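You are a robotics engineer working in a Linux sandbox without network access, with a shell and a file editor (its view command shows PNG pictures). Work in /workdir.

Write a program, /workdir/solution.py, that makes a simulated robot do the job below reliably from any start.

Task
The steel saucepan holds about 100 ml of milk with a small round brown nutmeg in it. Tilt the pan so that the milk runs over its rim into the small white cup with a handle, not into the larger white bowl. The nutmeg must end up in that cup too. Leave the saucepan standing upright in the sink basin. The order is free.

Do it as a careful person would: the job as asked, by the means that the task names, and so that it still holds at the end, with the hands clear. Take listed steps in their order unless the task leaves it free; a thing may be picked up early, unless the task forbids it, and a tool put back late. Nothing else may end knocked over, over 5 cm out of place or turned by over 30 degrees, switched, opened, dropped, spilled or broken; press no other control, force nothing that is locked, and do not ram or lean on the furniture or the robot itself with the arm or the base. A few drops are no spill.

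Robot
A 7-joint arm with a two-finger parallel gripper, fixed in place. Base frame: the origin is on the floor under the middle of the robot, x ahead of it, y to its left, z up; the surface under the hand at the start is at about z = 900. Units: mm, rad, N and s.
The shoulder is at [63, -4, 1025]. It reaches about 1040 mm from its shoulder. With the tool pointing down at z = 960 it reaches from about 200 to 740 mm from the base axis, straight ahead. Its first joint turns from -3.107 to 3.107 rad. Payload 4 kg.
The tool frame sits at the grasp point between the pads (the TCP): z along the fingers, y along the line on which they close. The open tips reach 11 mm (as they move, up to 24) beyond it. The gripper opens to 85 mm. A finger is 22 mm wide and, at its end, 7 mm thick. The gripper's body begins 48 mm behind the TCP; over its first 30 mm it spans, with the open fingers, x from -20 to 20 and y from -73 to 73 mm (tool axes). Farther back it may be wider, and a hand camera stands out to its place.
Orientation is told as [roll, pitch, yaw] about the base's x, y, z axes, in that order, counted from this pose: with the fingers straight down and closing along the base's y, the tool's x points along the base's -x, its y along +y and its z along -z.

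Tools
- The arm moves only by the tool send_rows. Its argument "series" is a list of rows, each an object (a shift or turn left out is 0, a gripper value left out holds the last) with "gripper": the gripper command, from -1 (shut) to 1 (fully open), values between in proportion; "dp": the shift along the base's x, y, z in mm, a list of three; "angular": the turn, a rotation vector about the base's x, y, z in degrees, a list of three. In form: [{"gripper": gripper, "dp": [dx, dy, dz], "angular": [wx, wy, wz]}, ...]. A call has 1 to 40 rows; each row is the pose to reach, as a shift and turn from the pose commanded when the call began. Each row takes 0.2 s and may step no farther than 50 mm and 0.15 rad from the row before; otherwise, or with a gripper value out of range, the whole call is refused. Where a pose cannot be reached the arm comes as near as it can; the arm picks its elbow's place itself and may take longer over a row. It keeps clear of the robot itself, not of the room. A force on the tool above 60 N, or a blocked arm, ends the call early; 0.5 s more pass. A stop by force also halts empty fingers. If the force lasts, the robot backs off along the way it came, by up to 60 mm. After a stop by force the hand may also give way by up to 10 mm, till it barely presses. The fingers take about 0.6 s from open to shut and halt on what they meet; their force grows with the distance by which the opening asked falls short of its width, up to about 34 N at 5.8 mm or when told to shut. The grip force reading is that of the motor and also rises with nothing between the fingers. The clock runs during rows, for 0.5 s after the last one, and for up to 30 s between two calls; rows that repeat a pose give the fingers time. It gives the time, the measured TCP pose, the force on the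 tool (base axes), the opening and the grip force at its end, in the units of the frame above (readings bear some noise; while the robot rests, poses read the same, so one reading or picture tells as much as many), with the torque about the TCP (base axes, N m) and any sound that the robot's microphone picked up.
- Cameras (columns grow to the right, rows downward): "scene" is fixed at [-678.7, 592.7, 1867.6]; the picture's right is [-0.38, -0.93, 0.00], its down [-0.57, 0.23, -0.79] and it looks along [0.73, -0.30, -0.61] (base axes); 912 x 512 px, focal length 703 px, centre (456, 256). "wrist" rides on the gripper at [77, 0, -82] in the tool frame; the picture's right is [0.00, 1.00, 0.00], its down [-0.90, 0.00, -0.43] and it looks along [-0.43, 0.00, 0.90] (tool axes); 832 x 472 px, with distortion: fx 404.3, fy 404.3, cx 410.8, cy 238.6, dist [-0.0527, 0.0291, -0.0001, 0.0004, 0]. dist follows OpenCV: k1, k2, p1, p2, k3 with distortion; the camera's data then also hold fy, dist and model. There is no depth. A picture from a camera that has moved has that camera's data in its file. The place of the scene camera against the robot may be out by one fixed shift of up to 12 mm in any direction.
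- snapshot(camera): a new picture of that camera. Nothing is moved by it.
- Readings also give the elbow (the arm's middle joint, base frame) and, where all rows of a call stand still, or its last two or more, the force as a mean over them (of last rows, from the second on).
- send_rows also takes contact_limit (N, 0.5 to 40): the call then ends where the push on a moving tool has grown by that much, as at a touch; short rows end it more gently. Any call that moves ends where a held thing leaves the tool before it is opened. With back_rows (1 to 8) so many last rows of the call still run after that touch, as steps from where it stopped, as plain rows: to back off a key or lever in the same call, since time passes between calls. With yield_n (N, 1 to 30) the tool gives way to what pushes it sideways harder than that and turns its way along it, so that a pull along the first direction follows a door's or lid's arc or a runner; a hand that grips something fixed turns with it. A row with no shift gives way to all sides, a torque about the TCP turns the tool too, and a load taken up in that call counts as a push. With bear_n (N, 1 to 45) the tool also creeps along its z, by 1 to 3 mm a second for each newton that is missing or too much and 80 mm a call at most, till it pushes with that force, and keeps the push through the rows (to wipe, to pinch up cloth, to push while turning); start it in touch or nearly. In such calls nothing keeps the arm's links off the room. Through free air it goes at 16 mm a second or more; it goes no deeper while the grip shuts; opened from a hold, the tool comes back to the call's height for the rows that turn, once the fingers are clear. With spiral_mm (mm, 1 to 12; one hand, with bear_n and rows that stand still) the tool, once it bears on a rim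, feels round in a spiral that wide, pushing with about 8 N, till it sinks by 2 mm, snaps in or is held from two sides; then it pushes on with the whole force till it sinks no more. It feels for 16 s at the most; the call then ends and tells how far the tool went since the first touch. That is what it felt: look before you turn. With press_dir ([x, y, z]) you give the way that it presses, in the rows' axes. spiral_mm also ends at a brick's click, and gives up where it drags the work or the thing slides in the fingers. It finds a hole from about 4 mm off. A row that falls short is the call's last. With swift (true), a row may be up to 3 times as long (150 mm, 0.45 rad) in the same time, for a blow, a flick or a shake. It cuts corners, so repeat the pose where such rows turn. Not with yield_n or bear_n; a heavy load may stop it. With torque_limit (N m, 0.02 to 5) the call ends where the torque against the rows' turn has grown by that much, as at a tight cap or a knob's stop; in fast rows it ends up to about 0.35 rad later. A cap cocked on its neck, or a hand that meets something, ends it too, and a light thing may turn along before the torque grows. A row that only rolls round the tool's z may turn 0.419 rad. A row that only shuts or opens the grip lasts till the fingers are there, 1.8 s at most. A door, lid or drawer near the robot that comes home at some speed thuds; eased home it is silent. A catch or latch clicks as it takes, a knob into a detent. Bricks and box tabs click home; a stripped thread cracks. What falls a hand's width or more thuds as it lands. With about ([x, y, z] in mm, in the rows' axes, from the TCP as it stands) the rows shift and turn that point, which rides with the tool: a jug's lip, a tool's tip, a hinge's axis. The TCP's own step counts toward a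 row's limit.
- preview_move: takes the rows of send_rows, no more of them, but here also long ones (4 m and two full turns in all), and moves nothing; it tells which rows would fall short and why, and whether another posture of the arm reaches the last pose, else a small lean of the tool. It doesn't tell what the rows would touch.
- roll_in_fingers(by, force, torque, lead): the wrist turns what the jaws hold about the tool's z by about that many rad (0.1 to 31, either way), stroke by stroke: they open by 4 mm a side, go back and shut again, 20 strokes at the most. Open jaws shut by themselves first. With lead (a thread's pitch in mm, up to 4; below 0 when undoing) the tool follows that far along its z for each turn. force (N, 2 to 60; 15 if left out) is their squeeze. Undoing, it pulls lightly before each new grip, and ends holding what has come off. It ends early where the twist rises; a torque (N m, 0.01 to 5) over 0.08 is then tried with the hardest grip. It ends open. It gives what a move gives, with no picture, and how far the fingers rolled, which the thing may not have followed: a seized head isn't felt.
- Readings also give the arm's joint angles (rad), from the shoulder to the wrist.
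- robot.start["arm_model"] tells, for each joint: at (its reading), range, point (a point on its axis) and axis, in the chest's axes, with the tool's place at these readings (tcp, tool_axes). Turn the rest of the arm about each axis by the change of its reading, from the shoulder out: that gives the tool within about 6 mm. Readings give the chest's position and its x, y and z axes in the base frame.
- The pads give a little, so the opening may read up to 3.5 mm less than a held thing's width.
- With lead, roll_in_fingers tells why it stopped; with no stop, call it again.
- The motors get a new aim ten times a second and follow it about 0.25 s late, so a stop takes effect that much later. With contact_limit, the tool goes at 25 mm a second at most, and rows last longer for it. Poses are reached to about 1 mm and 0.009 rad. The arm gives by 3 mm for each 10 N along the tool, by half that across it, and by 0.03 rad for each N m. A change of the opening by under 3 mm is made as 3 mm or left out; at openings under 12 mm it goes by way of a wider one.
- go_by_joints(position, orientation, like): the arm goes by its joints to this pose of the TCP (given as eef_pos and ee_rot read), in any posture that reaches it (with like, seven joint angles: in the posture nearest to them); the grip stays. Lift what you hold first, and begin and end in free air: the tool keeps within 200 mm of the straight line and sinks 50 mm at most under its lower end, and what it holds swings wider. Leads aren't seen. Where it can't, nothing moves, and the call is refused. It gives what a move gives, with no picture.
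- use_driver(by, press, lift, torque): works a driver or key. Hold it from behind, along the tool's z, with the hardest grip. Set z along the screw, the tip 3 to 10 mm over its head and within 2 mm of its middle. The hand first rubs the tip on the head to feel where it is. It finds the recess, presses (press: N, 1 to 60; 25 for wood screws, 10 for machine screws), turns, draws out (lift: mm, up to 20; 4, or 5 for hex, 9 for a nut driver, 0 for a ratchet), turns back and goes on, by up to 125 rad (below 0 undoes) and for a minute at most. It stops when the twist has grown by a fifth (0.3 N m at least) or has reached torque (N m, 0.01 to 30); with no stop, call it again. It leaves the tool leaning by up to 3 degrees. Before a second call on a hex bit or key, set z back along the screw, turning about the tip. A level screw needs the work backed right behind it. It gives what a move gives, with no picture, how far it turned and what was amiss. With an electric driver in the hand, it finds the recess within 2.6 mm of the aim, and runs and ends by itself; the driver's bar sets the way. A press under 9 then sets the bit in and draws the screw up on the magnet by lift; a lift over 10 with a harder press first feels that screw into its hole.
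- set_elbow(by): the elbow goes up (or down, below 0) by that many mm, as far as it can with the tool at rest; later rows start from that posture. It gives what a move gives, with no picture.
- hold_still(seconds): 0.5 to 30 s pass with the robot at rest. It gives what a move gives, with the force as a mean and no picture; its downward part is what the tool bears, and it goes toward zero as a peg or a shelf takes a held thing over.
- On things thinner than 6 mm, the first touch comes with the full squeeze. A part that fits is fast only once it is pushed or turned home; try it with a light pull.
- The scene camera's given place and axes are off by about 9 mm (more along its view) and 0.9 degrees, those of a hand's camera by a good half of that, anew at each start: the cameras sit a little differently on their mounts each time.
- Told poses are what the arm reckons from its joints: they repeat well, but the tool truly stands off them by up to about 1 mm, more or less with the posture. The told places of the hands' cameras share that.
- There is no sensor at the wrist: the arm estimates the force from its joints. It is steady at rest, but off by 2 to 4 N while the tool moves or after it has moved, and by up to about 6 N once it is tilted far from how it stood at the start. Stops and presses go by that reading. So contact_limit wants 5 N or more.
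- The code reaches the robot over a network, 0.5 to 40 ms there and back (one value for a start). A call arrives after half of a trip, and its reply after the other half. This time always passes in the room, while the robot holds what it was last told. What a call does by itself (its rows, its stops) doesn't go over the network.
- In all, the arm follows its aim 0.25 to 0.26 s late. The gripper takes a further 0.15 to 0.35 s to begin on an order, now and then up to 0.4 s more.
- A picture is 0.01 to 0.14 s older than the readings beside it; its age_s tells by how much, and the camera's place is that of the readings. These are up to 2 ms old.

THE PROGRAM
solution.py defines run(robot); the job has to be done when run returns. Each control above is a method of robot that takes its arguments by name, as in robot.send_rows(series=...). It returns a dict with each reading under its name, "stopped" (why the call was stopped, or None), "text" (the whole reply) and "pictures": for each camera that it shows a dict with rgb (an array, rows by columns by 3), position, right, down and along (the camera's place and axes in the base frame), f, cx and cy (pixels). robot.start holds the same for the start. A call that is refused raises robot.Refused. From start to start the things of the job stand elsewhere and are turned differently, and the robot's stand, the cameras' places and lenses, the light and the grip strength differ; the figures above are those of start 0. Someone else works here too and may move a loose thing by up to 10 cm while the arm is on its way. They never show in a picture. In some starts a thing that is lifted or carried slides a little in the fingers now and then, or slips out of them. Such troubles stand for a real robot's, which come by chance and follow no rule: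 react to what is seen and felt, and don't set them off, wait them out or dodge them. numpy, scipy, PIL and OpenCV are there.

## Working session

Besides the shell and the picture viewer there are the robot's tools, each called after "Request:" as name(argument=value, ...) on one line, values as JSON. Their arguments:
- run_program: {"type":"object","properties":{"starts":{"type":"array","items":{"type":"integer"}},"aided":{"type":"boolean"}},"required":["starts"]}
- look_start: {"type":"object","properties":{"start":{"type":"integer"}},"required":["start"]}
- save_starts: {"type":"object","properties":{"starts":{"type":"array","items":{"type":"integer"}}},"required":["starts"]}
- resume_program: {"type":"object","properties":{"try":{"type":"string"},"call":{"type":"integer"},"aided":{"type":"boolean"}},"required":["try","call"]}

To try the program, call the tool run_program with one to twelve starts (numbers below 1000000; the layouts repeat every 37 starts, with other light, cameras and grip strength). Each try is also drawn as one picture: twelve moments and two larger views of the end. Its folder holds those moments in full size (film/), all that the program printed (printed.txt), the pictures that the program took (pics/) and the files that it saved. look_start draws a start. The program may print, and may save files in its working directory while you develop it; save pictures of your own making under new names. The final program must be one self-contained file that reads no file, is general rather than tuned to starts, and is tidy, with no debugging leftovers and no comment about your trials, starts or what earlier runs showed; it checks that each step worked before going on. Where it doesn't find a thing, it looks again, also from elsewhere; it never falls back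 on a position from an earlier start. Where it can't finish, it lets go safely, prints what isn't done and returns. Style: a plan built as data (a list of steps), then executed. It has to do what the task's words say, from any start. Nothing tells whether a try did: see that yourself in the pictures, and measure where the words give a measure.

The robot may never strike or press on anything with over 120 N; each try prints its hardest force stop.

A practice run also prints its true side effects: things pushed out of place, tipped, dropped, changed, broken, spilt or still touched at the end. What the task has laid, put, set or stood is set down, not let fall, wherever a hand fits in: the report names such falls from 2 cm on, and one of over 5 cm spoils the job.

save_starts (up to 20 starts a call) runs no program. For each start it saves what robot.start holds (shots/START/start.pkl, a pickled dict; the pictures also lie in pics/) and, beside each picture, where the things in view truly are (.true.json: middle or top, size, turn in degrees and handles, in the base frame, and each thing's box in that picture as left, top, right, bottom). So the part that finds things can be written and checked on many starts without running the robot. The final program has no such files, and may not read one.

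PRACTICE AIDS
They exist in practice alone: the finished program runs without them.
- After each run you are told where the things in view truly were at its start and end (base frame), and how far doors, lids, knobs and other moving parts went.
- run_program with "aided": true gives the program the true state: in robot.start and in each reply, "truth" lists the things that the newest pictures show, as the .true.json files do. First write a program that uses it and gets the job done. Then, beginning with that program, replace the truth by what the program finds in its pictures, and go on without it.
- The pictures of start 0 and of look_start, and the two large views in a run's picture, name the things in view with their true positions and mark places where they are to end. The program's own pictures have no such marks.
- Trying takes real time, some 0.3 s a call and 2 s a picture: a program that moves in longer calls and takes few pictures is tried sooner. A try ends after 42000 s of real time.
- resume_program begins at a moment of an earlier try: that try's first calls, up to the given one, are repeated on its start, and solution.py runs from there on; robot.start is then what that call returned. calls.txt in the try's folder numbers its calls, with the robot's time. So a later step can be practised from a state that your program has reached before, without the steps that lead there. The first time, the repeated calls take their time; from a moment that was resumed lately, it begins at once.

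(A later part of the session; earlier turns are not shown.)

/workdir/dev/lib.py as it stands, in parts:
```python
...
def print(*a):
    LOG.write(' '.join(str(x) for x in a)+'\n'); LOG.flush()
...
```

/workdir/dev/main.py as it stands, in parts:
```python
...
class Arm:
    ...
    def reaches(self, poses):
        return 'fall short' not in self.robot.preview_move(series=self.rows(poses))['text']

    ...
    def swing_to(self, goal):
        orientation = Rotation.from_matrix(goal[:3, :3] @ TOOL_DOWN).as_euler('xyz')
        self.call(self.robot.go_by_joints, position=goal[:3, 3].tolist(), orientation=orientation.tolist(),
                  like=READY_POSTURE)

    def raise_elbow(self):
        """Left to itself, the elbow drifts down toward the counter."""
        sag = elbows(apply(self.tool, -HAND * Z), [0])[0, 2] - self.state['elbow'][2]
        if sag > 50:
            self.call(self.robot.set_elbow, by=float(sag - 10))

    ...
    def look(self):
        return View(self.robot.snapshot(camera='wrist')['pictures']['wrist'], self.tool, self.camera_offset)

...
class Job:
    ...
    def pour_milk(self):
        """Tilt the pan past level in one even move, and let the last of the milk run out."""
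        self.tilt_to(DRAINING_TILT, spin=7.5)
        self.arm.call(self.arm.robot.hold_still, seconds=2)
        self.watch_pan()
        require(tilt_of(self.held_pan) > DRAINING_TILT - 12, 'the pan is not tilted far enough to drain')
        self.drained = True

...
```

View /workdir/dev/m17.png

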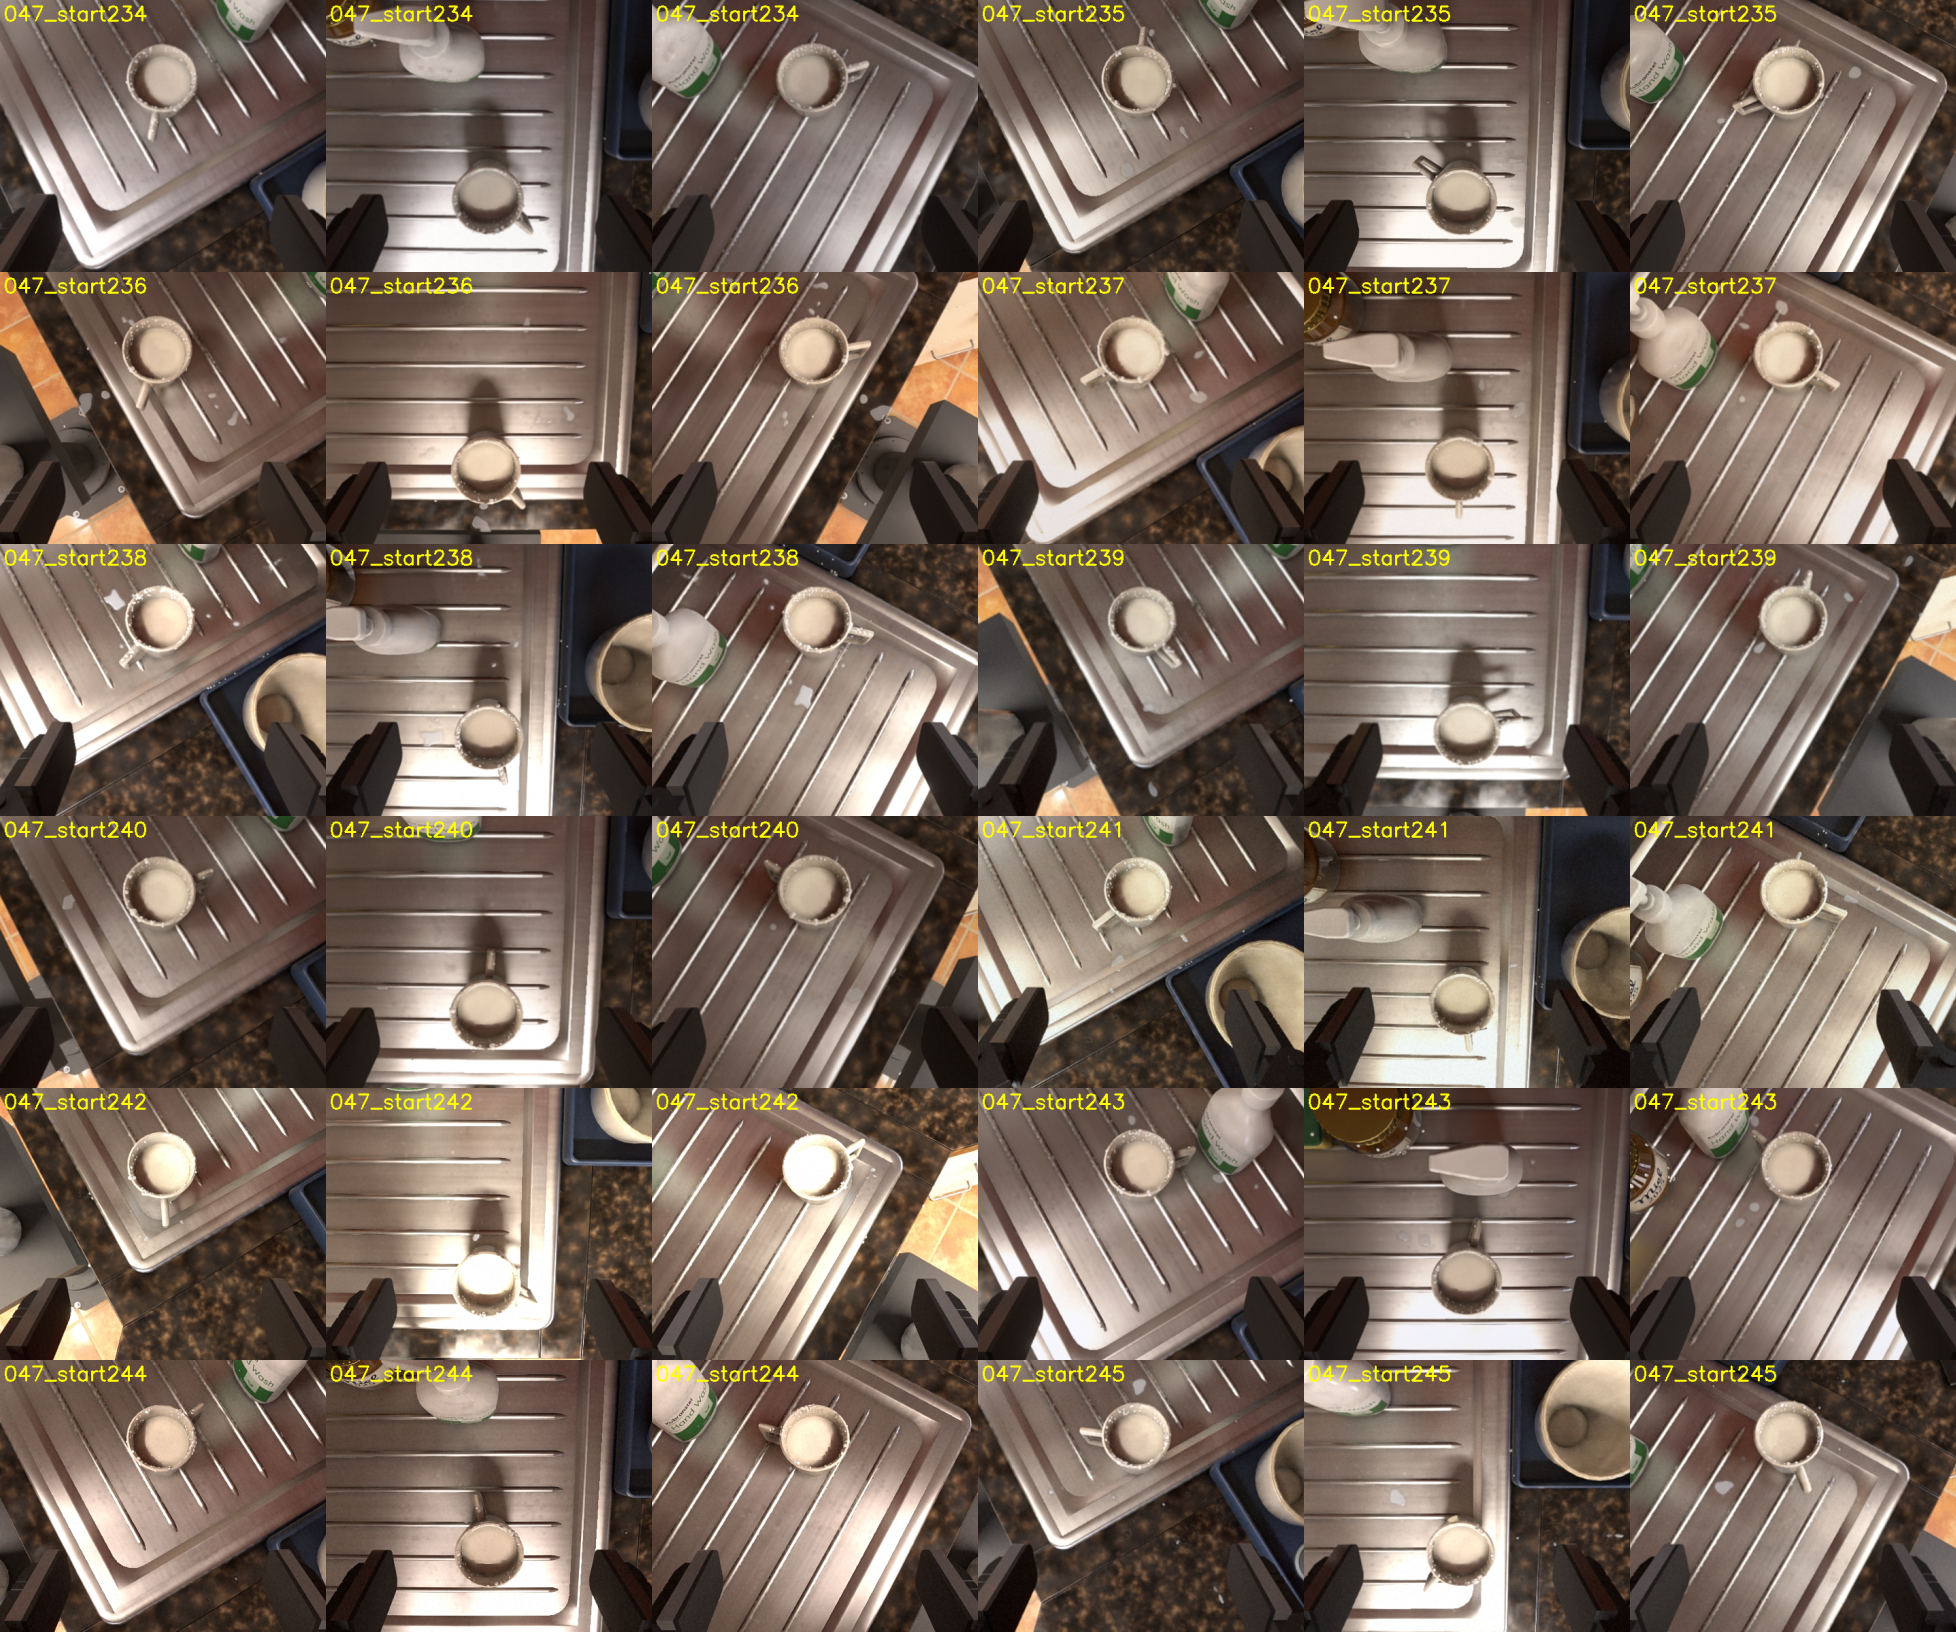

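View /workdir/dev/m19.png

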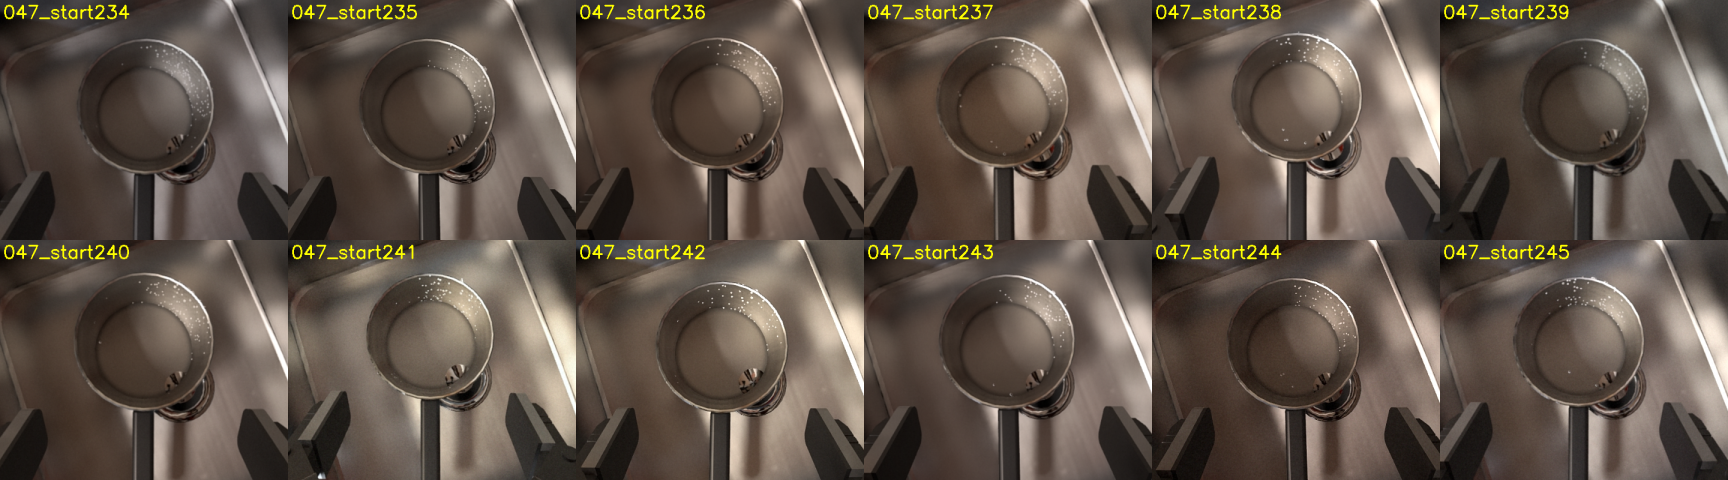

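Request:
run_program(starts=[246,247,248,249,250,251,252,253,254,255,256,257])

```text
start 246: the program ran to its end; ended at 202 s after 122 calls; force stops 0; side effects: none; picture: runs/048_start246/film.png
truly, at the start (base frame, mm): saucepan middle [400.0, 230.0, 940.0], turned 180.0 degrees; cup middle [400.0, -31.0, 935.0], turned -118.0 degrees; sink bowl inside top [540.0, 590.0, 732.0], turned -90.0 degrees; nutmeg middle [472.0, 230.0, 913.0], turned -90.0 degrees; soap dispenser pump middle [640.0, 90.0, 1058.0], slid to -0.0 (shut 0.0, open 13.0); bowl middle [600.0, -171.0, 949.0], turned -90.0 degrees; glass middle [585.0, -270.0, 964.0], turned -90.0 degrees; soap dispenser middle [640.0, 80.0, 968.0], turned -90.0 degrees; glass middle [585.0, -355.0, 964.0], turned -90.0 degrees; draining tray middle [660.0, -255.0, 917.0], turned -90.0 degrees
truly, at the end (base frame, mm): saucepan middle [521.0, 581.0, 772.0], turned -111.0 degrees; cup middle [400.0, -31.0, 935.0], turned -118.0 degrees; sink bowl inside top [540.0, 590.0, 732.0], turned -90.0 degrees; soap dispenser pump middle [640.0, 90.0, 1058.0], slid to -0.0 (shut 0.0, open 13.0); soap dispenser middle [640.0, 80.0, 968.0], turned -90.0 degrees; lid middle [700.0, 190.0, 984.0], turned -90.0 degrees; bowl middle [600.0, -171.0, 949.0], turned -90.0 degrees; honey jar middle [700.0, 190.0, 944.0], turned -90.0 degrees
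truly, parts that move: soap dispenser pump slides from 0 (shut) to 13 (open) mm: -0 at the start, -0 to -0 on the way, -0 at the end; tap spout turns from 0 (shut) to 60 (open) degrees: 0 at the start, 0 to 0 on the way, 0 at the end; tap lever turns from 0 (shut) to 40 (open) degrees: 0 at the start, 0 to 0 on the way, 0 at the end; hob power key slides from 0 (shut) to 2 (open) mm: -0 at the start, -0 to -0 on the way, -0 at the end; hob minus key slides from 0 (shut) to 2 (open) mm: -0 at the start, -0 to -0 on the way, -0 at the end
Done: the milk and the nutmeg are poured, and the pan stands in the sink.

start 247: the program ran to its end; ended at 236 s after 156 calls; force stops 0; side effects: none; picture: runs/048_start247/film.png
truly, at the start (base frame, mm): saucepan middle [400.0, 230.0, 940.0], turned 180.0 degrees; cup middle [480.0, 66.0, 935.0], turned 141.0 degrees; sink bowl inside top [540.0, 590.0, 732.0], turned -90.0 degrees; nutmeg middle [472.0, 230.0, 913.0], turned -90.0 degrees; soap dispenser pump middle [640.0, 90.0, 1058.0], slid to -0.0 (shut 0.0, open 13.0)
truly, at the end (base frame, mm): saucepan middle [523.0, 585.0, 772.0], turned -110.0 degrees; cup middle [480.0, 66.0, 935.0], turned 141.0 degrees; sink bowl inside top [540.0, 590.0, 732.0], turned -90.0 degrees; soap dispenser pump middle [640.0, 90.0, 1058.0], slid to -0.0 (shut 0.0, open 13.0); soap dispenser middle [640.0, 80.0, 968.0], turned -90.0 degrees; lid middle [700.0, 190.0, 984.0], turned -90.0 degrees; honey jar middle [700.0, 190.0, 944.0], turned -90.0 degrees; sponge middle [700.0, 300.0, 916.0]; cutlery drawer middle [473.0, 16.0, 767.0], slid to 0.0 (shut 0.0, open 343.0); bowl middle [600.0, -171.0, 949.0], turned -90.0 degrees
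truly, parts that move: soap dispenser pump slides from 0 (shut) to 13 (open) mm: -0 at the start, -0 to -0 on the way, -0 at the end; cutlery drawer slides from 0 (shut) to 343 (open) mm: 0 at the start, 0 to 0 on the way, 0 at the end; tap spout turns from 0 (shut) to 60 (open) degrees: 0 at the start, 0 to 0 on the way, 0 at the end; tap lever turns from 0 (shut) to 40 (open) degrees: 0 at the start, 0 to 0 on the way, 0 at the end; hob power key slides from 0 (shut) to 2 (open) mm: -0 at the start, -0 to -0 on the way, -0 at the end; left sink door turns from 0 (shut) to 100 (open) degrees: 0 at the start, 0 to 0 on the way, 0 at the end; right sink door turns from 0 (shut) to 100 (open) degrees: 0 at the start, 0 to 0 on the way, 0 at the end
Could not stand the pan in the sink: the pan has slid far in the fingers.
Done: the milk and the nutmeg are poured, and the pan stands in the sink.

start 248: the program ran to its end; ended at 218 s after 127 calls; force stops 0; side effects: none; picture: runs/048_start248/film.png
truly, at the start (base frame, mm): saucepan middle [300.0, 230.0, 940.0], turned 180.0 degrees; cup middle [308.0, -32.0, 935.0], turned 28.0 degrees; sink bowl inside top [440.0, 590.0, 732.0], turned -90.0 degrees; nutmeg middle [372.0, 230.0, 913.0], turned -90.0 degrees; soap dispenser pump middle [540.0, 90.0, 1058.0], slid to -0.0 (shut 0.0, open 13.0); bowl middle [500.0, -171.0, 949.0], turned -90.0 degrees; glass middle [485.0, -270.0, 964.0], turned -90.0 degrees; soap dispenser middle [540.0, 80.0, 968.0], turned -90.0 degrees; glass middle [485.0, -355.0, 964.0], turned -90.0 degrees; draining tray middle [560.0, -255.0, 917.0], turned -90.0 degrees; glass middle [615.0, -270.0, 964.0], turned -90.0 degrees; lid middle [600.0,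 190.0, 984.0], turned -90.0 degrees; cutlery drawer middle [373.0, 16.0, 767.0], slid to 0.0 (shut 0.0, open 343.0); honey jar middle [600.0, 190.0, 944.0], turned -90.0 degrees; glass middle [615.0, -355.0, 964.0], turned -90.0 degrees
truly, at the end (base frame, mm): saucepan middle [418.0, 584.0, 772.0], turned -110.0 degrees; cup middle [308.0, -32.0, 935.0], turned 28.0 degrees; sink bowl inside top [440.0, 590.0, 732.0], turned -90.0 degrees; soap dispenser pump middle [540.0, 90.0, 1058.0], slid to -0.0 (shut 0.0, open 13.0); soap dispenser middle [540.0, 80.0, 968.0], turned -90.0 degrees; cutlery drawer middle [373.0, 16.0, 767.0], slid to 0.0 (shut 0.0, open 343.0); bowl middle [500.0, -171.0, 949.0], turned -90.0 degrees; lid middle [600.0, 190.0, 984.0], turned -90.0 degrees; honey jar middle [600.0, 190.0, 944.0], turned -90.0 degrees
truly, parts that move: soap dispenser pump slides from 0 (shut) to 13 (open) mm: -0 at the start, -0 to -0 on the way, -0 at the end; cutlery drawer slides from 0 (shut) to 343 (open) mm: 0 at the start, 0 to 0 on the way, 0 at the end; tap spout turns from 0 (shut) to 60 (open) degrees: 0 at the start, 0 to 0 on the way, 0 at the end; tap lever turns from 0 (shut) to 40 (open) degrees: 0 at the start, 0 to 0 on the way, 0 at the end; hob power key slides from 0 (shut) to 2 (open) mm: -0 at the start, -0 to -0 on the way, -0 at the end; hob minus key slides from 0 (shut) to 2 (open) mm: -0 at the start, -0 to -0 on the way, -0 at the end; second drawer slides from 0 (shut) to 343 (open) mm: 0 at the start, 0 to 0 on the way, 0 at the end; paper roll turns from 0 (shut) to 360 (open) degrees: 0 at the start, 0 to 0 on the way, 0 at the end
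Done: the milk and the nutmeg are poured, and the pan stands in the sink.

start 249: the program ran to its end; ended at 283 s after 215 calls; force stops 0; side effects: none; picture: runs/048_start249/film.png
truly, at the start (base frame, mm): saucepan middle [300.0, 130.0, 940.0], turned -180.0 degrees; cup middle [342.0, -125.0, 935.0], turned 175.0 degrees; sink bowl inside top [440.0, 490.0, 732.0], turned -90.0 degrees; nutmeg middle [371.0, 130.0, 913.0], turned -90.0 degrees; soap dispenser pump middle [540.0, -10.0, 1058.0], slid to -0.0 (shut 0.0, open 13.0); bowl middle [500.0, -271.0, 949.0], turned -90.0 degrees; soap dispenser middle [540.0, -20.0, 968.0], turned -90.0 degrees; glass middle [485.0, -370.0, 964.0], turned -90.0 degrees; lid middle [600.0, 90.0, 984.0], turned -90.0 degrees; draining tray middle [560.0, -355.0, 917.0], turned -90.0 degrees; glass middle [485.0, -455.0, 964.0], turned -90.0 degrees; honey jar middle [600.0, 90.0, 944.0], turned -90.0 degrees; cutlery drawer middle [373.0, -84.0, 767.0], slid to 0.0 (shut 0.0, open 343.0); glass middle [615.0, -370.0, 964.0], turned -90.0 degrees
truly, at the end (base frame, mm): saucepan middle [417.0, 487.0, 772.0], turned -110.0 degrees; cup middle [342.0, -125.0, 935.0], turned 175.0 degrees; soap dispenser pump middle [540.0, -10.0, 1058.0], slid to -0.0 (shut 0.0, open 13.0); soap dispenser middle [540.0, -20.0, 968.0], turned -90.0 degrees; lid middle [600.0, 90.0, 984.0], turned -90.0 degrees; bowl middle [500.0, -271.0, 949.0], turned -90.0 degrees; cutlery drawer middle [373.0, -84.0, 767.0], slid to 0.0 (shut 0.0, open 343.0); honey jar middle [600.0, 90.0, 944.0], turned -90.0 degrees; glass middle [485.0, -370.0, 964.0], turned -90.0 degrees; sponge middle [600.0, 200.0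, 916.0]
truly, parts that move: soap dispenser pump slides from 0 (shut) to 13 (open) mm: -0 at the start, -0 to -0 on the way, -0 at the end; cutlery drawer slides from 0 (shut) to 343 (open) mm: 0 at the start, 0 to 0 on the way, 0 at the end; tap spout turns from 0 (shut) to 60 (open) degrees: 0 at the start, 0 to 0 on the way, 0 at the end; tap lever turns from 0 (shut) to 40 (open) degrees: 0 at the start, 0 to 0 on the way, 0 at the end; hob power key slides from 0 (shut) to 2 (open) mm: -0 at the start, -0 to -0 on the way, -0 at the end; hob minus key slides from 0 (shut) to 2 (open) mm: -0 at the start, -0 to -0 on the way, -0 at the end; hob plus key slides from 0 (shut) to 2 (open) mm: -0 at the start, -0 to -0 on the way, -0 at the end; second drawer slides from 0 (shut) to 343 (open) mm: 0 at the start, 0 to 0 on the way, 0 at the end
Could not stand the pan in the sink: there is no way to carry the pan.
Could not stand the pan in the sink: the pan slipped out of the fingers.
Done: the milk and the nutmeg are poured, and the pan stands in the sink.

start 250: the program ran to its end; ended at 202 s after 123 calls; force stops 0; side effects: none; picture: runs/048_start250/film.png
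truly, at the start (base frame, mm): saucepan middle [350.0, 180.0, 940.0], turned 180.0 degrees; cup middle [401.0, -58.0, 935.0], turned -23.0 degrees; sink bowl inside top [490.0, 540.0, 732.0], turned -90.0 degrees; nutmeg middle [422.0, 180.0, 913.0], turned -90.0 degrees; soap dispenser pump middle [590.0, 40.0, 1058.0], slid to -0.0 (shut 0.0, open 13.0); soap dispenser middle [590.0, 30.0, 968.0], turned -90.0 degrees; lid middle [650.0, 140.0, 984.0], turned -90.0 degrees; bowl middle [550.0, -221.0, 949.0], turned -90.0 degrees; honey jar middle [650.0, 140.0, 944.0], turned -90.0 degrees; glass middle [535.0, -320.0, 964.0], turned -90.0 degrees
truly, at the end (base frame, mm): saucepan middle [471.0, 535.0, 772.0], turned -109.0 degrees; cup middle [401.0, -58.0, 935.0], turned -23.0 degrees; sink bowl inside top [490.0, 540.0, 732.0], turned -90.0 degrees; soap dispenser pump middle [590.0, 40.0, 1058.0], slid to -0.0 (shut 0.0, open 13.0); soap dispenser middle [590.0, 30.0, 968.0], turned -90.0 degrees; lid middle [650.0, 140.0, 984.0], turned -90.0 degrees; honey jar middle [650.0, 140.0, 944.0], turned -90.0 degrees; bowl middle [550.0, -221.0, 949.0], turned -90.0 degrees; sponge middle [650.0, 250.0, 916.0]
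truly, parts that move: soap dispenser pump slides from 0 (shut) to 13 (open) mm: -0 at the start, -0 to -0 on the way, -0 at the end; tap spout turns from 0 (shut) to 60 (open) degrees: 0 at the start, 0 to 0 on the way, 0 at the end; tap lever turns from 0 (shut) to 40 (open) degrees: 0 at the start, 0 to 0 on the way, 0 at the end; hob power key slides from 0 (shut) to 2 (open) mm: -0 at the start, -0 to -0 on the way, -0 at the end; hob minus key slides from 0 (shut) to 2 (open) mm: -0 at the start, -0 to -0 on the way, -0 at the end
Done: the milk and the nutmeg are poured, and the pan stands in the sink.

start 251: the program ran to its end; ended at 201 s after 119 calls; force stops 0; side effects: none; picture: runs/048_start251/film.png
truly, at the start (base frame, mm): saucepan middle [300.0, 130.0, 940.0], turned 180.0 degrees; cup middle [442.0, -47.0, 935.0], turned 153.0 degrees; sink bowl inside top [440.0, 490.0, 732.0], turned -90.0 degrees; nutmeg middle [371.0, 130.0, 913.0], turned -90.0 degrees; tap spout middle [597.0, 490.0, 1174.0], turned to 0.0 degrees (shut 0.0, open 60.0); pink cloth middle [202.0, 529.0, 908.0], its own corners [[172.0, 710.0, 903.0], [175.0, 352.0, 903.0], [175.0, 351.0, 909.0], [174.0, 704.0, 909.0]], 60% lying open; sponge middle [600.0, 200.0, 916.0]; lid middle [600.0, 90.0, 984.0], turned -90.0 degrees; soap dispenser pump middle [540.0, -10.0, 1058.0], slid to -0.0 (shut 0.0, open 13.0); tap lever middle [675.0, 431.0, 974.0], turned to 0.0 degrees (shut 0.0, open 40.0); honey jar middle [600.0, 90.0, 944.0], turned -90.0 degrees
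truly, at the end (base frame, mm): saucepan middle [422.0, 486.0, 772.0], turned -109.0 degrees; cup middle [442.0, -47.0, 935.0], turned 153.0 degrees; sink bowl inside top [440.0, 490.0, 732.0], turned -90.0 degrees; soap dispenser pump middle [540.0, -10.0, 1058.0], slid to -0.0 (shut 0.0, open 13.0); soap dispenser middle [540.0, -20.0, 969.0], turned -90.0 degrees; lid middle [600.0, 90.0, 984.0], turned -90.0 degrees; honey jar middle [600.0, 90.0, 944.0], turned -90.0 degrees; sponge middle [600.0, 200.0, 916.0]
truly, parts that move: tap spout turns from 0 (shut) to 60 (open) degrees: 0 at the start, 0 to 0 on the way, 0 at the end; soap dispenser pump slides from 0 (shut) to 13 (open) mm: -0 at the start, -0 to -0 on the way, -0 at the end; tap lever turns from 0 (shut) to 40 (open) degrees: 0 at the start, 0 to 0 on the way, 0 at the end
Done: the milk and the nutmeg are poured, and the pan stands in the sink.

start 252: the program ran to its end; ended at 188 s after 117 calls; force stops 0; side effects: none; picture: runs/048_start252/film.png
truly, at the start (base frame, mm): saucepan middle [350.0, 230.0, 940.0], turned 180.0 degrees; cup middle [447.0, 65.0, 935.0], turned 94.0 degrees; sink bowl inside top [490.0, 590.0, 732.0], turned -90.0 degrees; nutmeg middle [422.0, 230.0, 913.0], turned -90.0 degrees; pink cloth middle [252.0, 629.0, 908.0], its own corners [[222.0, 810.0, 903.0], [225.0, 452.0, 903.0], [225.0, 451.0, 909.0], [225.0, 804.0, 909.0]], 60% lying open
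truly, at the end (base frame, mm): saucepan middle [470.0, 588.0, 772.0], turned -110.0 degrees; cup middle [447.0, 65.0, 935.0], turned 94.0 degrees; sink bowl inside top [490.0, 590.0, 732.0], turned -90.0 degrees; soap dispenser pump middle [590.0, 90.0, 1058.0], slid to -0.0 (shut 0.0, open 13.0); soap dispenser middle [590.0, 80.0, 968.0], turned -90.0 degrees; lid middle [650.0, 190.0, 984.0], turned -90.0 degrees; honey jar middle [650.0, 190.0, 944.0], turned -90.0 degrees; sponge middle [650.0, 300.0, 916.0]; cutlery drawer middle [423.0, 16.0, 767.0], slid to 0.0 (shut 0.0, open 343.0); bowl middle [550.0, -171.0, 949.0], turned -90.0 degrees
truly, parts that move: soap dispenser pump slides from 0 (shut) to 13 (open) mm: -0 at the start, -0 to -0 on the way, -0 at the end; cutlery drawer slides from 0 (shut) to 343 (open) mm: 0 at the start, 0 to 0 on the way, 0 at the end; tap spout turns from 0 (shut) to 60 (open) degrees: 0 at the start, 0 to 0 on the way, 0 at the end; tap lever turns from 0 (shut) to 40 (open) degrees: 0 at the start, 0 to 0 on the way, 0 at the end; hob power key slides from 0 (shut) to 2 (open) mm: -0 at the start, -0 to -0 on the way, -0 at the end; second drawer slides from 0 (shut) to 343 (open) mm: 0 at the start, 0 to 0 on the way, 0 at the end; paper roll turns from 0 (shut) to 360 (open) degrees: 0 at the start, 0 to 0 on the way, 0 at the end; left sink door turns from 0 (shut) to 100 (open) degrees: 0 at the start, 0 to 0 on the way, 0 at the end
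Done: the milk and the nutmeg are poured, and the pan stands in the sink.

start 253: the program ran to its end; ended at 202 s after 119 calls; force stops 0; side effects: none; picture: runs/048_start253/film.png
truly, at the start (base frame, mm): saucepan middle [300.0, 230.0, 940.0], turned 180.0 degrees; cup middle [300.0, 9.0, 935.0], turned -56.0 degrees; sink bowl inside top [440.0, 590.0, 732.0], turned -90.0 degrees; nutmeg middle [372.0, 230.0, 913.0], turned -90.0 degrees; soap dispenser pump middle [540.0, 90.0, 1058.0], slid to -0.0 (shut 0.0, open 13.0); soap dispenser middle [540.0, 80.0, 968.0], turned -90.0 degrees; lid middle [600.0, 190.0, 984.0], turned -90.0 degrees; honey jar middle [600.0, 190.0, 944.0], turned -90.0 degrees; bowl middle [500.0, -171.0, 949.0], turned -90.0 degrees; sponge middle [600.0, 300.0, 916.0]; cutlery drawer middle [373.0, 16.0, 767.0], slid to 0.0 (shut 0.0, open 343.0); glass middle [485.0, -270.0, 964.0], turned -90.0 degrees
truly, at the end (base frame, mm): saucepan middle [421.0, 587.0, 772.0], turned -109.0 degrees; cup middle [300.0, 9.0, 935.0], turned -56.0 degrees; sink bowl inside top [440.0, 590.0, 732.0], turned -90.0 degrees; soap dispenser pump middle [540.0, 90.0, 1058.0], slid to -0.0 (shut 0.0, open 13.0); soap dispenser middle [540.0, 80.0, 968.0], turned -90.0 degrees; lid middle [600.0, 190.0, 984.0], turned -90.0 degrees; cutlery drawer middle [373.0, 16.0, 767.0], slid to 0.0 (shut 0.0, open 343.0); honey jar middle [600.0, 190.0, 944.0], turned -90.0 degrees; bowl middle [500.0, -171.0, 949.0], turned -90.0 degrees
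truly, parts that move: soap dispenser pump slides from 0 (shut) to 13 (open) mm: -0 at the start, -0 to -0 on the way, -0 at the end; cutlery drawer slides from 0 (shut) to 343 (open) mm: 0 at the start, 0 to 0 on the way, 0 at the end; tap spout turns from 0 (shut) to 60 (open) degrees: 0 at the start, 0 to 0 on the way, 0 at the end; tap lever turns from 0 (shut) to 40 (open) degrees: 0 at the start, 0 to 0 on the way, 0 at the end; hob power key slides from 0 (shut) to 2 (open) mm: -0 at the start, -0 to -0 on the way, -0 at the end; hob minus key slides from 0 (shut) to 2 (open) mm: -0 at the start, -0 to -0 on the way, -0 at the end; second drawer slides from 0 (shut) to 343 (open) mm: 0 at the start, 0 to 0 on the way, 0 at the end; paper roll turns from 0 (shut) to 360 (open) degrees: 0 at the start, 0 to 0 on the way, 0 at the end
Done: the milk and the nutmeg are poured, and the pan stands in the sink.

start 254: the program ran to its end; ended at 197 s after 122 calls; force stops 0; side effects: none; picture: runs/048_start254/film.png
truly, at the start (base frame, mm): saucepan middle [400.0, 230.0, 940.0], turned 180.0 degrees; cup middle [412.0, -41.0, 935.0], turned -143.0 degrees; sink bowl inside top [540.0, 590.0, 732.0], turned -90.0 degrees; nutmeg middle [472.0, 230.0, 913.0], turned -90.0 degrees; pink cloth middle [302.0, 629.0, 908.0], its own corners [[272.0, 810.0, 903.0], [275.0, 452.0, 903.0], [275.0, 451.0, 909.0], [275.0, 804.0, 909.0]], 60% lying open
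truly, at the end (base frame, mm): saucepan middle [523.0, 587.0, 772.0], turned -109.0 degrees; cup middle [412.0, -41.0, 935.0], turned -143.0 degrees; sink bowl inside top [540.0, 590.0, 732.0], turned -90.0 degrees; soap dispenser pump middle [640.0, 90.0, 1058.0], slid to -0.0 (shut 0.0, open 13.0); soap dispenser middle [640.0, 80.0, 968.0], turned -90.0 degrees; lid middle [700.0, 190.0, 984.0], turned -90.0 degrees; honey jar middle [700.0, 190.0, 944.0], turned -90.0 degrees
truly, parts that move: soap dispenser pump slides from 0 (shut) to 13 (open) mm: -0 at the start, -0 to -0 on the way, -0 at the end; tap spout turns from 0 (shut) to 60 (open) degrees: 0 at the start, 0 to 0 on the way, 0 at the end; tap lever turns from 0 (shut) to 40 (open) degrees: 0 at the start, 0 to 0 on the way, 0 at the end; hob power key slides from 0 (shut) to 2 (open) mm: -0 at the start, -0 to -0 on the way, -0 at the end; hob minus key slides from 0 (shut) to 2 (open) mm: -0 at the start, -0 to -0 on the way, -0 at the end; hob plus key slides from 0 (shut) to 2 (open) mm: -0 at the start, -0 to -0 on the way, -0 at the end; hob one zone key slides from 0 (shut) to 2 (open) mm: -0 at the start, -0 to -0 on the way, -0 at the end
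Done: the milk and the nutmeg are poured, and the pan stands in the sink.

start 255: the program ran to its end; ended at 239 s after 182 calls; force stops 0; side effects: none; picture: runs/048_start255/film.png
truly, at the start (base frame, mm): saucepan middle [300.0, 180.0, 940.0], turned 180.0 degrees; cup middle [325.0, -42.0, 935.0], turned 81.0 degrees; sink bowl inside top [440.0, 540.0, 732.0], turned -90.0 degrees; nutmeg middle [372.0, 180.0, 913.0], turned -90.0 degrees; soap dispenser pump middle [540.0, 40.0, 1058.0], slid to -0.0 (shut 0.0, open 13.0); soap dispenser middle [540.0, 30.0, 968.0], turned -90.0 degrees; lid middle [600.0, 140.0, 984.0], turned -90.0 degrees; honey jar middle [600.0, 140.0, 944.0], turned -90.0 degrees; sponge middle [600.0, 250.0, 916.0]; bowl middle [500.0, -221.0, 949.0], turned -90.0 degrees; cutlery drawer middle [373.0, -34.0, 767.0], slid to 0.0 (shut 0.0, open 343.0)
truly, at the end (base frame, mm): saucepan middle [427.0, 535.0, 772.0], turned -109.0 degrees; cup middle [325.0, -42.0, 935.0], turned 81.0 degrees; soap dispenser pump middle [540.0, 40.0, 1058.0], slid to -0.0 (shut 0.0, open 13.0); soap dispenser middle [540.0, 30.0, 968.0], turned -90.0 degrees; lid middle [600.0, 140.0, 984.0], turned -90.0 degrees; cutlery drawer middle [373.0, -34.0, 767.0], slid to 0.0 (shut 0.0, open 343.0); honey jar middle [600.0, 140.0, 944.0], turned -90.0 degrees; bowl middle [500.0, -221.0, 949.0], turned -90.0 degrees; sponge middle [600.0, 250.0, 916.0]
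truly, parts that move: soap dispenser pump slides from 0 (shut) to 13 (open) mm: -0 at the start, -0 to -0 on the way, -0 at the end; cutlery drawer slides from 0 (shut) to 343 (open) mm: 0 at the start, 0 to 0 on the way, 0 at the end; tap spout turns from 0 (shut) to 60 (open) degrees: 0 at the start, 0 to 0 on the way, 0 at the end; tap lever turns from 0 (shut) to 40 (open) degrees: 0 at the start, 0 to 0 on the way, 0 at the end; paper roll turns from 0 (shut) to 360 (open) degrees: 0 at the start, 0 to 0 on the way, 0 at the end; hob power key slides from 0 (shut) to 2 (open) mm: -0 at the start, -0 to -0 on the way, -0 at the end; hob minus key slides from 0 (shut) to 2 (open) mm: -0 at the start, -0 to -0 on the way, -0 at the end; second drawer slides from 0 (shut) to 343 (open) mm: 0 at the start, 0 to 0 on the way, 0 at the end
Could not stand the pan in the sink: there is no way to carry the pan.
Done: the milk and the nutmeg are poured, and the pan stands in the sink.

start 256: the program ran to its end; ended at 265 s after 158 calls; force stops 0; side effects: none; picture: runs/048_start256/film.png
truly, at the start (base frame, mm): saucepan middle [300.0, 230.0, 940.0], turned 180.0 degrees; cup middle [422.0, -5.0, 935.0], turned 8.0 degrees; sink bowl inside top [440.0, 590.0, 732.0], turned -90.0 degrees; nutmeg middle [372.0, 230.0, 913.0], turned -90.0 degrees; soap dispenser pump middle [540.0, 90.0, 1058.0], slid to -0.0 (shut 0.0, open 13.0); lid middle [600.0, 190.0, 984.0], turned -90.0 degrees; soap dispenser middle [540.0, 80.0, 968.0], turned -90.0 degrees; honey jar middle [600.0, 190.0, 944.0], turned -90.0 degrees; sponge middle [600.0, 300.0, 916.0]; tap spout middle [597.0, 590.0, 1174.0], turned to 0.0 degrees (shut 0.0, open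 60.0)
truly, at the end (base frame, mm): saucepan middle [427.0, 585.0, 772.0], turned -109.0 degrees; cup middle [422.0, -5.0, 935.0], turned 8.0 degrees; sink bowl inside top [440.0, 590.0, 732.0], turned -90.0 degrees; soap dispenser pump middle [540.0, 90.0, 1058.0], slid to -0.0 (shut 0.0, open 13.0); soap dispenser middle [540.0, 80.0, 968.0], turned -90.0 degrees; lid middle [600.0, 190.0, 984.0], turned -90.0 degrees; honey jar middle [600.0, 190.0, 944.0], turned -90.0 degrees; bowl middle [500.0, -171.0, 949.0], turned -90.0 degrees; sponge middle [600.0, 300.0, 916.0]
truly, parts that move: soap dispenser pump slides from 0 (shut) to 13 (open) mm: -0 at the start, -0 to -0 on the way, -0 at the end; tap spout turns from 0 (shut) to 60 (open) degrees: 0 at the start, 0 to 0 on the way, 0 at the end; tap lever turns from 0 (shut) to 40 (open) degrees: 0 at the start, 0 to 0 on the way, 0 at the end; hob power key slides from 0 (shut) to 2 (open) mm: -0 at the start, -0 to -0 on the way, -0 at the end
Could not stand the pan in the sink: a pose was out of reach.
Done: the milk and the nutmeg are poured, and the pan stands in the sink.

start 257: the program ran to its end; ended at 451 s after 301 calls; force stops 0; side effects: none; picture: runs/048_start257/film.png
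truly, at the start (base frame, mm): saucepan middle [350.0, 230.0, 940.0], turned 180.0 degrees; cup middle [436.0, 66.0, 935.0], turned 0.0 degrees; sink bowl inside top [490.0, 590.0, 732.0], turned -90.0 degrees; nutmeg middle [422.0, 230.0, 913.0], turned -90.0 degrees; soap dispenser pump middle [590.0, 90.0, 1058.0], slid to -0.0 (shut 0.0, open 13.0); soap dispenser middle [590.0, 80.0, 968.0], turned -90.0 degrees; lid middle [650.0, 190.0, 984.0], turned -90.0 degrees; honey jar middle [650.0, 190.0, 944.0], turned -90.0 degrees
truly, at the end (base frame, mm): saucepan middle [473.0, 584.0, 772.0], turned -110.0 degrees; cup middle [436.0, 66.0, 935.0], turned 0.0 degrees; sink bowl inside top [490.0, 590.0, 732.0], turned -90.0 degrees; soap dispenser pump middle [590.0, 90.0, 1058.0], slid to -0.0 (shut 0.0, open 13.0); soap dispenser middle [590.0, 80.0, 968.0], turned -90.0 degrees; lid middle [650.0, 190.0, 984.0], turned -90.0 degrees; honey jar middle [650.0, 190.0, 944.0], turned -90.0 degrees; sponge middle [650.0, 300.0, 916.0]
truly, parts that move: soap dispenser pump slides from 0 (shut) to 13 (open) mm: -0 at the start, -0 to -0 on the way, -0 at the end; tap spout turns from 0 (shut) to 60 (open) degrees: 0 at the start, 0 to 0 on the way, 0 at the end; tap lever turns from 0 (shut) to 40 (open) degrees: 0 at the start, 0 to 0 on the way, 0 at the end; hob power key slides from 0 (shut) to 2 (open) mm: -0 at the start, -0 to -0 on the way, -0 at the end; hob minus key slides from 0 (shut) to 2 (open) mm: -0 at the start, -0 to -0 on the way, -0 at the end
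Could not bring the lip over the cup: the pan has slid far in the fingers.
Could not check the place of the cup: the pan has slid far in the fingers.
Could not stand the pan in the sink: the pan has slid far in the fingers.
Done: the milk and the nutmeg are poured, and the pan stands in the sink.
```

```bash
cd /workdir/dev
for s in 249 255 256; do echo == $s; awk '{print $1":"$2":"$4}' ../runs/048_start$s/calls.txt | sed 's/send_rows/R/;s/snapshot/S/;s/preview_move/P/;s/set_elbow/E/;s/go_by_joints/J/;s/hold_still/H/' | sed -n '92,150p' | tr '\n' ' '; echo; done
```

```text
== 249
92:142.5:R 93:142.5:S 94:144.9:R 95:144.9:S 96:153.1:R 97:153.1:S 98:153.7:S 99:154.4:P 100:154.4:P 101:154.5:P 102:154.5:P 103:154.5:P 104:154.6:P 105:154.6:P 106:154.8:P 107:154.8:P 108:154.8:P 109:154.8:P 110:154.9:P 111:154.9:P 112:155.0:P 113:155.0:P 114:155.0:P 115:155.0:P 116:155.1:P 117:155.1:P 118:155.1:P 119:155.2:P 120:155.2:P 121:155.2:P 122:155.2:P 123:155.3:P 124:155.3:P 125:155.3:P 126:155.4:P 127:155.4:P 128:155.5:P 129:155.7:P 130:161.4:R 131:162.8:R 132:166.1:R 133:167.4:R 134:169.3:R 135:170.8:R 136:172.9:R 137:173.9:R 138:174.8:R 139:176.5:J 140:177.6:R 141:177.6:S 142:178.9:R 143:178.9:S 144:181.7:R 145:181.7:S 146:184.0:R 147:184.7:J 148:186.8:R 149:186.8:S 150:188.4:R 
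== 255
92:138.0:R 93:139.5:E 94:139.5:S 95:147.5:R 96:147.6:S 97:148.1:S 98:148.8:P 99:148.9:P 100:148.9:P 101:149.0:P 102:149.0:P 103:149.1:P 104:149.1:P 105:149.2:P 106:149.2:P 107:149.3:P 108:149.3:P 109:149.4:P 110:149.4:P 111:149.5:P 112:149.5:P 113:149.6:P 114:149.7:P 115:149.7:P 116:149.7:P 117:149.8:P 118:149.8:P 119:149.9:P 120:150.0:P 121:150.0:P 122:150.1:P 123:150.1:P 124:150.2:P 125:150.3:P 126:150.3:P 127:150.3:P 128:150.5:P 129:156.0:R 130:157.3:R 131:160.6:R 132:161.9:R 133:163.8:R 134:165.2:R 135:167.5:R 136:168.4:R 137:169.3:R 138:171.4:J 139:172.6:R 140:172.6:S 141:174.0:R 142:174.0:S 143:177.6:R 144:177.6:S 145:180.1:R 146:181.7:J 147:184.7:R 148:184.7:S 149:186.1:R 150:188.2:R 
== 256
92:141.5:S 93:144.0:R 94:144.0:S 95:152.1:R 96:152.1:S 97:152.6:S 98:153.3:P 99:160.6:R 100:163.3:E 101:163.3:S 102:167.9:R 103:171.3:R 104:171.4:P 105:177.0:R 106:178.3:R 107:181.5:R 108:183.8:R 109:185.7:R 110:187.3:R 111:189.6:R 112:190.6:R 113:191.5:R 114:194.8:J 115:196.1:R 116:196.2:S 117:197.8:R 118:197.8:S 119:202.0:R 120:202.1:S 121:204.9:R 122:207.1:J 123:210.9:R 124:210.9:S 125:212.5:R 126:214.8:R 127:214.8:S 128:217.8:R 129:217.8:S 130:219.2:R 131:221.6:R 132:222.9:R 133:222.9:S 134:224.9:R 135:224.9:S 136:226.9:R 137:227.0:S 138:227.3:S 139:227.9:P 140:233.6:R 141:233.7:S 142:237.4:R 143:241.0:R 144:242.3:R 145:244.3:R 146:245.6:R 147:247.6:R 148:247.6:S 149:250.6:R 150:251.6:R 
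```

```bash
cd /workdir && cat > solution.py <<'EOF'
def run(robot):
    print(robot.start.get('text','')[:900].replace('\n', ' | '))
    print(robot.hold_still(seconds=0.5)['text'][:330].replace('\n', ' | '))
EOF
```

```text
(no output)
```

Request:
resume_program(try="048_start255", call=98)

```text
start 255: the program ran to its end; ended at 150 s after 1 calls; force stops 0; side effects: saucepan is still touched; picture: runs/049_start255/film.png
truly, at the start (base frame, mm): saucepan middle [300.0, 180.0, 940.0], turned 180.0 degrees; cup middle [325.0, -42.0, 935.0], turned 81.0 degrees; sink bowl inside top [440.0, 540.0, 732.0], turned -90.0 degrees; nutmeg middle [372.0, 180.0, 913.0], turned -90.0 degrees; soap dispenser pump middle [540.0, 40.0, 1058.0], slid to -0.0 (shut 0.0, open 13.0); soap dispenser middle [540.0, 30.0, 968.0], turned -90.0 degrees; lid middle [600.0, 140.0, 984.0], turned -90.0 degrees; honey jar middle [600.0, 140.0, 944.0], turned -90.0 degrees; sponge middle [600.0, 250.0, 916.0]; bowl middle [500.0, -221.0, 949.0], turned -90.0 degrees; cutlery drawer middle [373.0, -34.0, 767.0], slid to 0.0 (shut 0.0, open 343.0)
truly, at the end (base frame, mm): saucepan middle [363.0, 156.0, 957.0], turned 68.0 degrees; cup middle [325.0, -42.0, 935.0], turned 81.0 degrees; sink bowl inside top [440.0, 540.0, 732.0], turned -90.0 degrees; soap dispenser middle [540.0, 30.0, 968.0], turned -90.0 degrees; soap dispenser pump middle [540.0, 40.0, 1058.0], slid to -0.0 (shut 0.0, open 13.0); lid middle [600.0, 140.0, 984.0], turned -90.0 degrees; honey jar middle [600.0, 140.0, 944.0], turned -90.0 degrees; sponge middle [600.0, 250.0, 916.0]; cutlery drawer middle [373.0, -34.0, 767.0], slid to 0.0 (shut 0.0, open 343.0); bowl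 middle [500.0, -221.0, 949.0], turned -90.0 degrees; second drawer middle [373.0, -34.0, 615.0], slid to 0.0 (shut 0.0, open 343.0); tap lever middle [675.0, 481.0, 974.0], turned to 0.0 degrees (shut 0.0, open 40.0); pink cloth middle [202.0, 579.0, 908.0], its own corners [[172.0, 760.0, 903.0], [175.0, 402.0, 903.0], [175.0, 401.0, 909.0], [174.0, 754.0, 909.0]], 60% lying open
truly, parts that move: soap dispenser pump slides from 0 (shut) to 13 (open) mm: -0 at the start, -0 to -0 on the way, -0 at the end; cutlery drawer slides from 0 (shut) to 343 (open) mm: 0 at the start, 0 to 0 on the way, 0 at the end; tap spout turns from 0 (shut) to 60 (open) degrees: 0 at the start, 0 to 0 on the way, 0 at the end; tap lever turns from 0 (shut) to 40 (open) degrees: 0 at the start, 0 to 0 on the way, 0 at the end; paper roll turns from 0 (shut) to 360 (open) degrees: 0 at the start, 0 to 0 on the way, 0 at the end; second drawer slides from 0 (shut) to 343 (open) mm: 0 at the start, 0 to 0 on the way, 0 at the end
would fall short: row 18 (row 18: joint 6 at its end (1 is at the shoulder); short by 21.0 mm and 3.84 rad; another posture of the arm reaches the last pose)
time: 149.8 | eef_pos: [368.4, 168.5, 978.4] | ee_rot: [0.0, 0.349, 1.189] | ft_force: [-0.2, -0.2, -3.7] | mean force: [-0.16, -0.28, -3.7] | wrist_torque: [0.34, -0.12, -0.12] | gripper_width: 21.6 | grasp_force: 31.9 | joint angles: [0.188, 0.48, -0.686, 1.644, 0.407, 1.477, -2.932] | elbow: [248.0, 29.0, 1400.0] | chest position: [0.1, -0.0, 10
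```

Request:
resume_program(try="048_start256", call=102)

```text
start 256: the program ran to its end; ended at 169 s after 1 calls; force stops 0; side effects: saucepan is still touched; picture: runs/050_start256/film.png
truly, at the start (base frame, mm): saucepan middle [300.0, 230.0, 940.0], turned 180.0 degrees; cup middle [422.0, -5.0, 935.0], turned 8.0 degrees; sink bowl inside top [440.0, 590.0, 732.0], turned -90.0 degrees; nutmeg middle [372.0, 230.0, 913.0], turned -90.0 degrees; soap dispenser pump middle [540.0, 90.0, 1058.0], slid to -0.0 (shut 0.0, open 13.0); lid middle [600.0, 190.0, 984.0], turned -90.0 degrees; soap dispenser middle [540.0, 80.0, 968.0], turned -90.0 degrees; honey jar middle [600.0, 190.0, 944.0], turned -90.0 degrees; sponge middle [600.0, 300.0, 916.0]; tap spout middle [597.0, 590.0, 1174.0], turned to 0.0 degrees (shut 0.0, open 60.0)
truly, at the end (base frame, mm): saucepan middle [432.0, 583.0, 798.0], turned -109.0 degrees; cup middle [422.0, -5.0, 935.0], turned 8.0 degrees; sink bowl inside top [440.0, 590.0, 732.0], turned -90.0 degrees; pink cloth middle [202.0, 629.0, 908.0], its own corners [[172.0, 810.0, 903.0], [175.0, 452.0, 903.0], [175.0, 451.0, 909.0], [175.0, 804.0, 909.0]], 60% lying open; tap lever middle [675.0, 531.0, 974.0], turned to 0.0 degrees (shut 0.0, open 40.0); plug middle [669.0, 765.0, 918.0], turned -90.0 degrees; sponge middle [600.0, 300.0, 916.0]; tap spout middle [597.0, 590.0, 1174.0], turned to 0.0 degrees (shut 0.0, open 60.0); honey jar middle [600.0, 190.0, 944.0], turned -90.0 degrees
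truly, parts that move: soap dispenser pump slides from 0 (shut) to 13 (open) mm: -0 at the start, -0 to -0 on the way, -0 at the end; tap spout turns from 0 (shut) to 60 (open) degrees: 0 at the start, 0 to 0 on the way, 0 at the end; tap lever turns from 0 (shut) to 40 (open) degrees: 0 at the start, 0 to 0 on the way, 0 at the end
time: 167.9 | eef_pos: [426.8, 569.8, 818.6] | ee_rot: [0.01, 0.375, -1.894] | ft_force: [-1.6, -1.4, -3.3] | wrist_torque: [-0.11, -0.11, -0.01] | gripper_width: 21.6 | grasp_force: 24.3 | joint angles: [0.738, 0.908, -0.408, 1.36, 0.401, 0.579, 0.005] | elbow: [307.9, 217.0, 1285.9] | joints allow a turn about the tool's z of: [4.014, -3.491] | chest position: [0.0, 0.2, 1024.8] | chest axes: [[1.0, 0.0, -0.0001], [0.0, 1.0, -0.0001], [0.0001, 0.0001, 1.0]]
time: 168.9 | eef_pos: [426.7, 569.8, 818.5] | ee_rot: [0.01, 0.375, -1.894] | ft_force: [-1.6, -1.3, -3.3] | mean force: [-1.54, -1.4, -3.28] | wrist_torque: [-0.09, -0.1, -0.01] | gripper_width: 21.6 | grasp_force: 24.4 | joint angles: [0.738, 0.908, -0.408, 1.36, 0.401, 0.579, 0.005] | elbow: [307.9, 217.0, 1285.9] | chest position: [0.0, 0.2, 1
```

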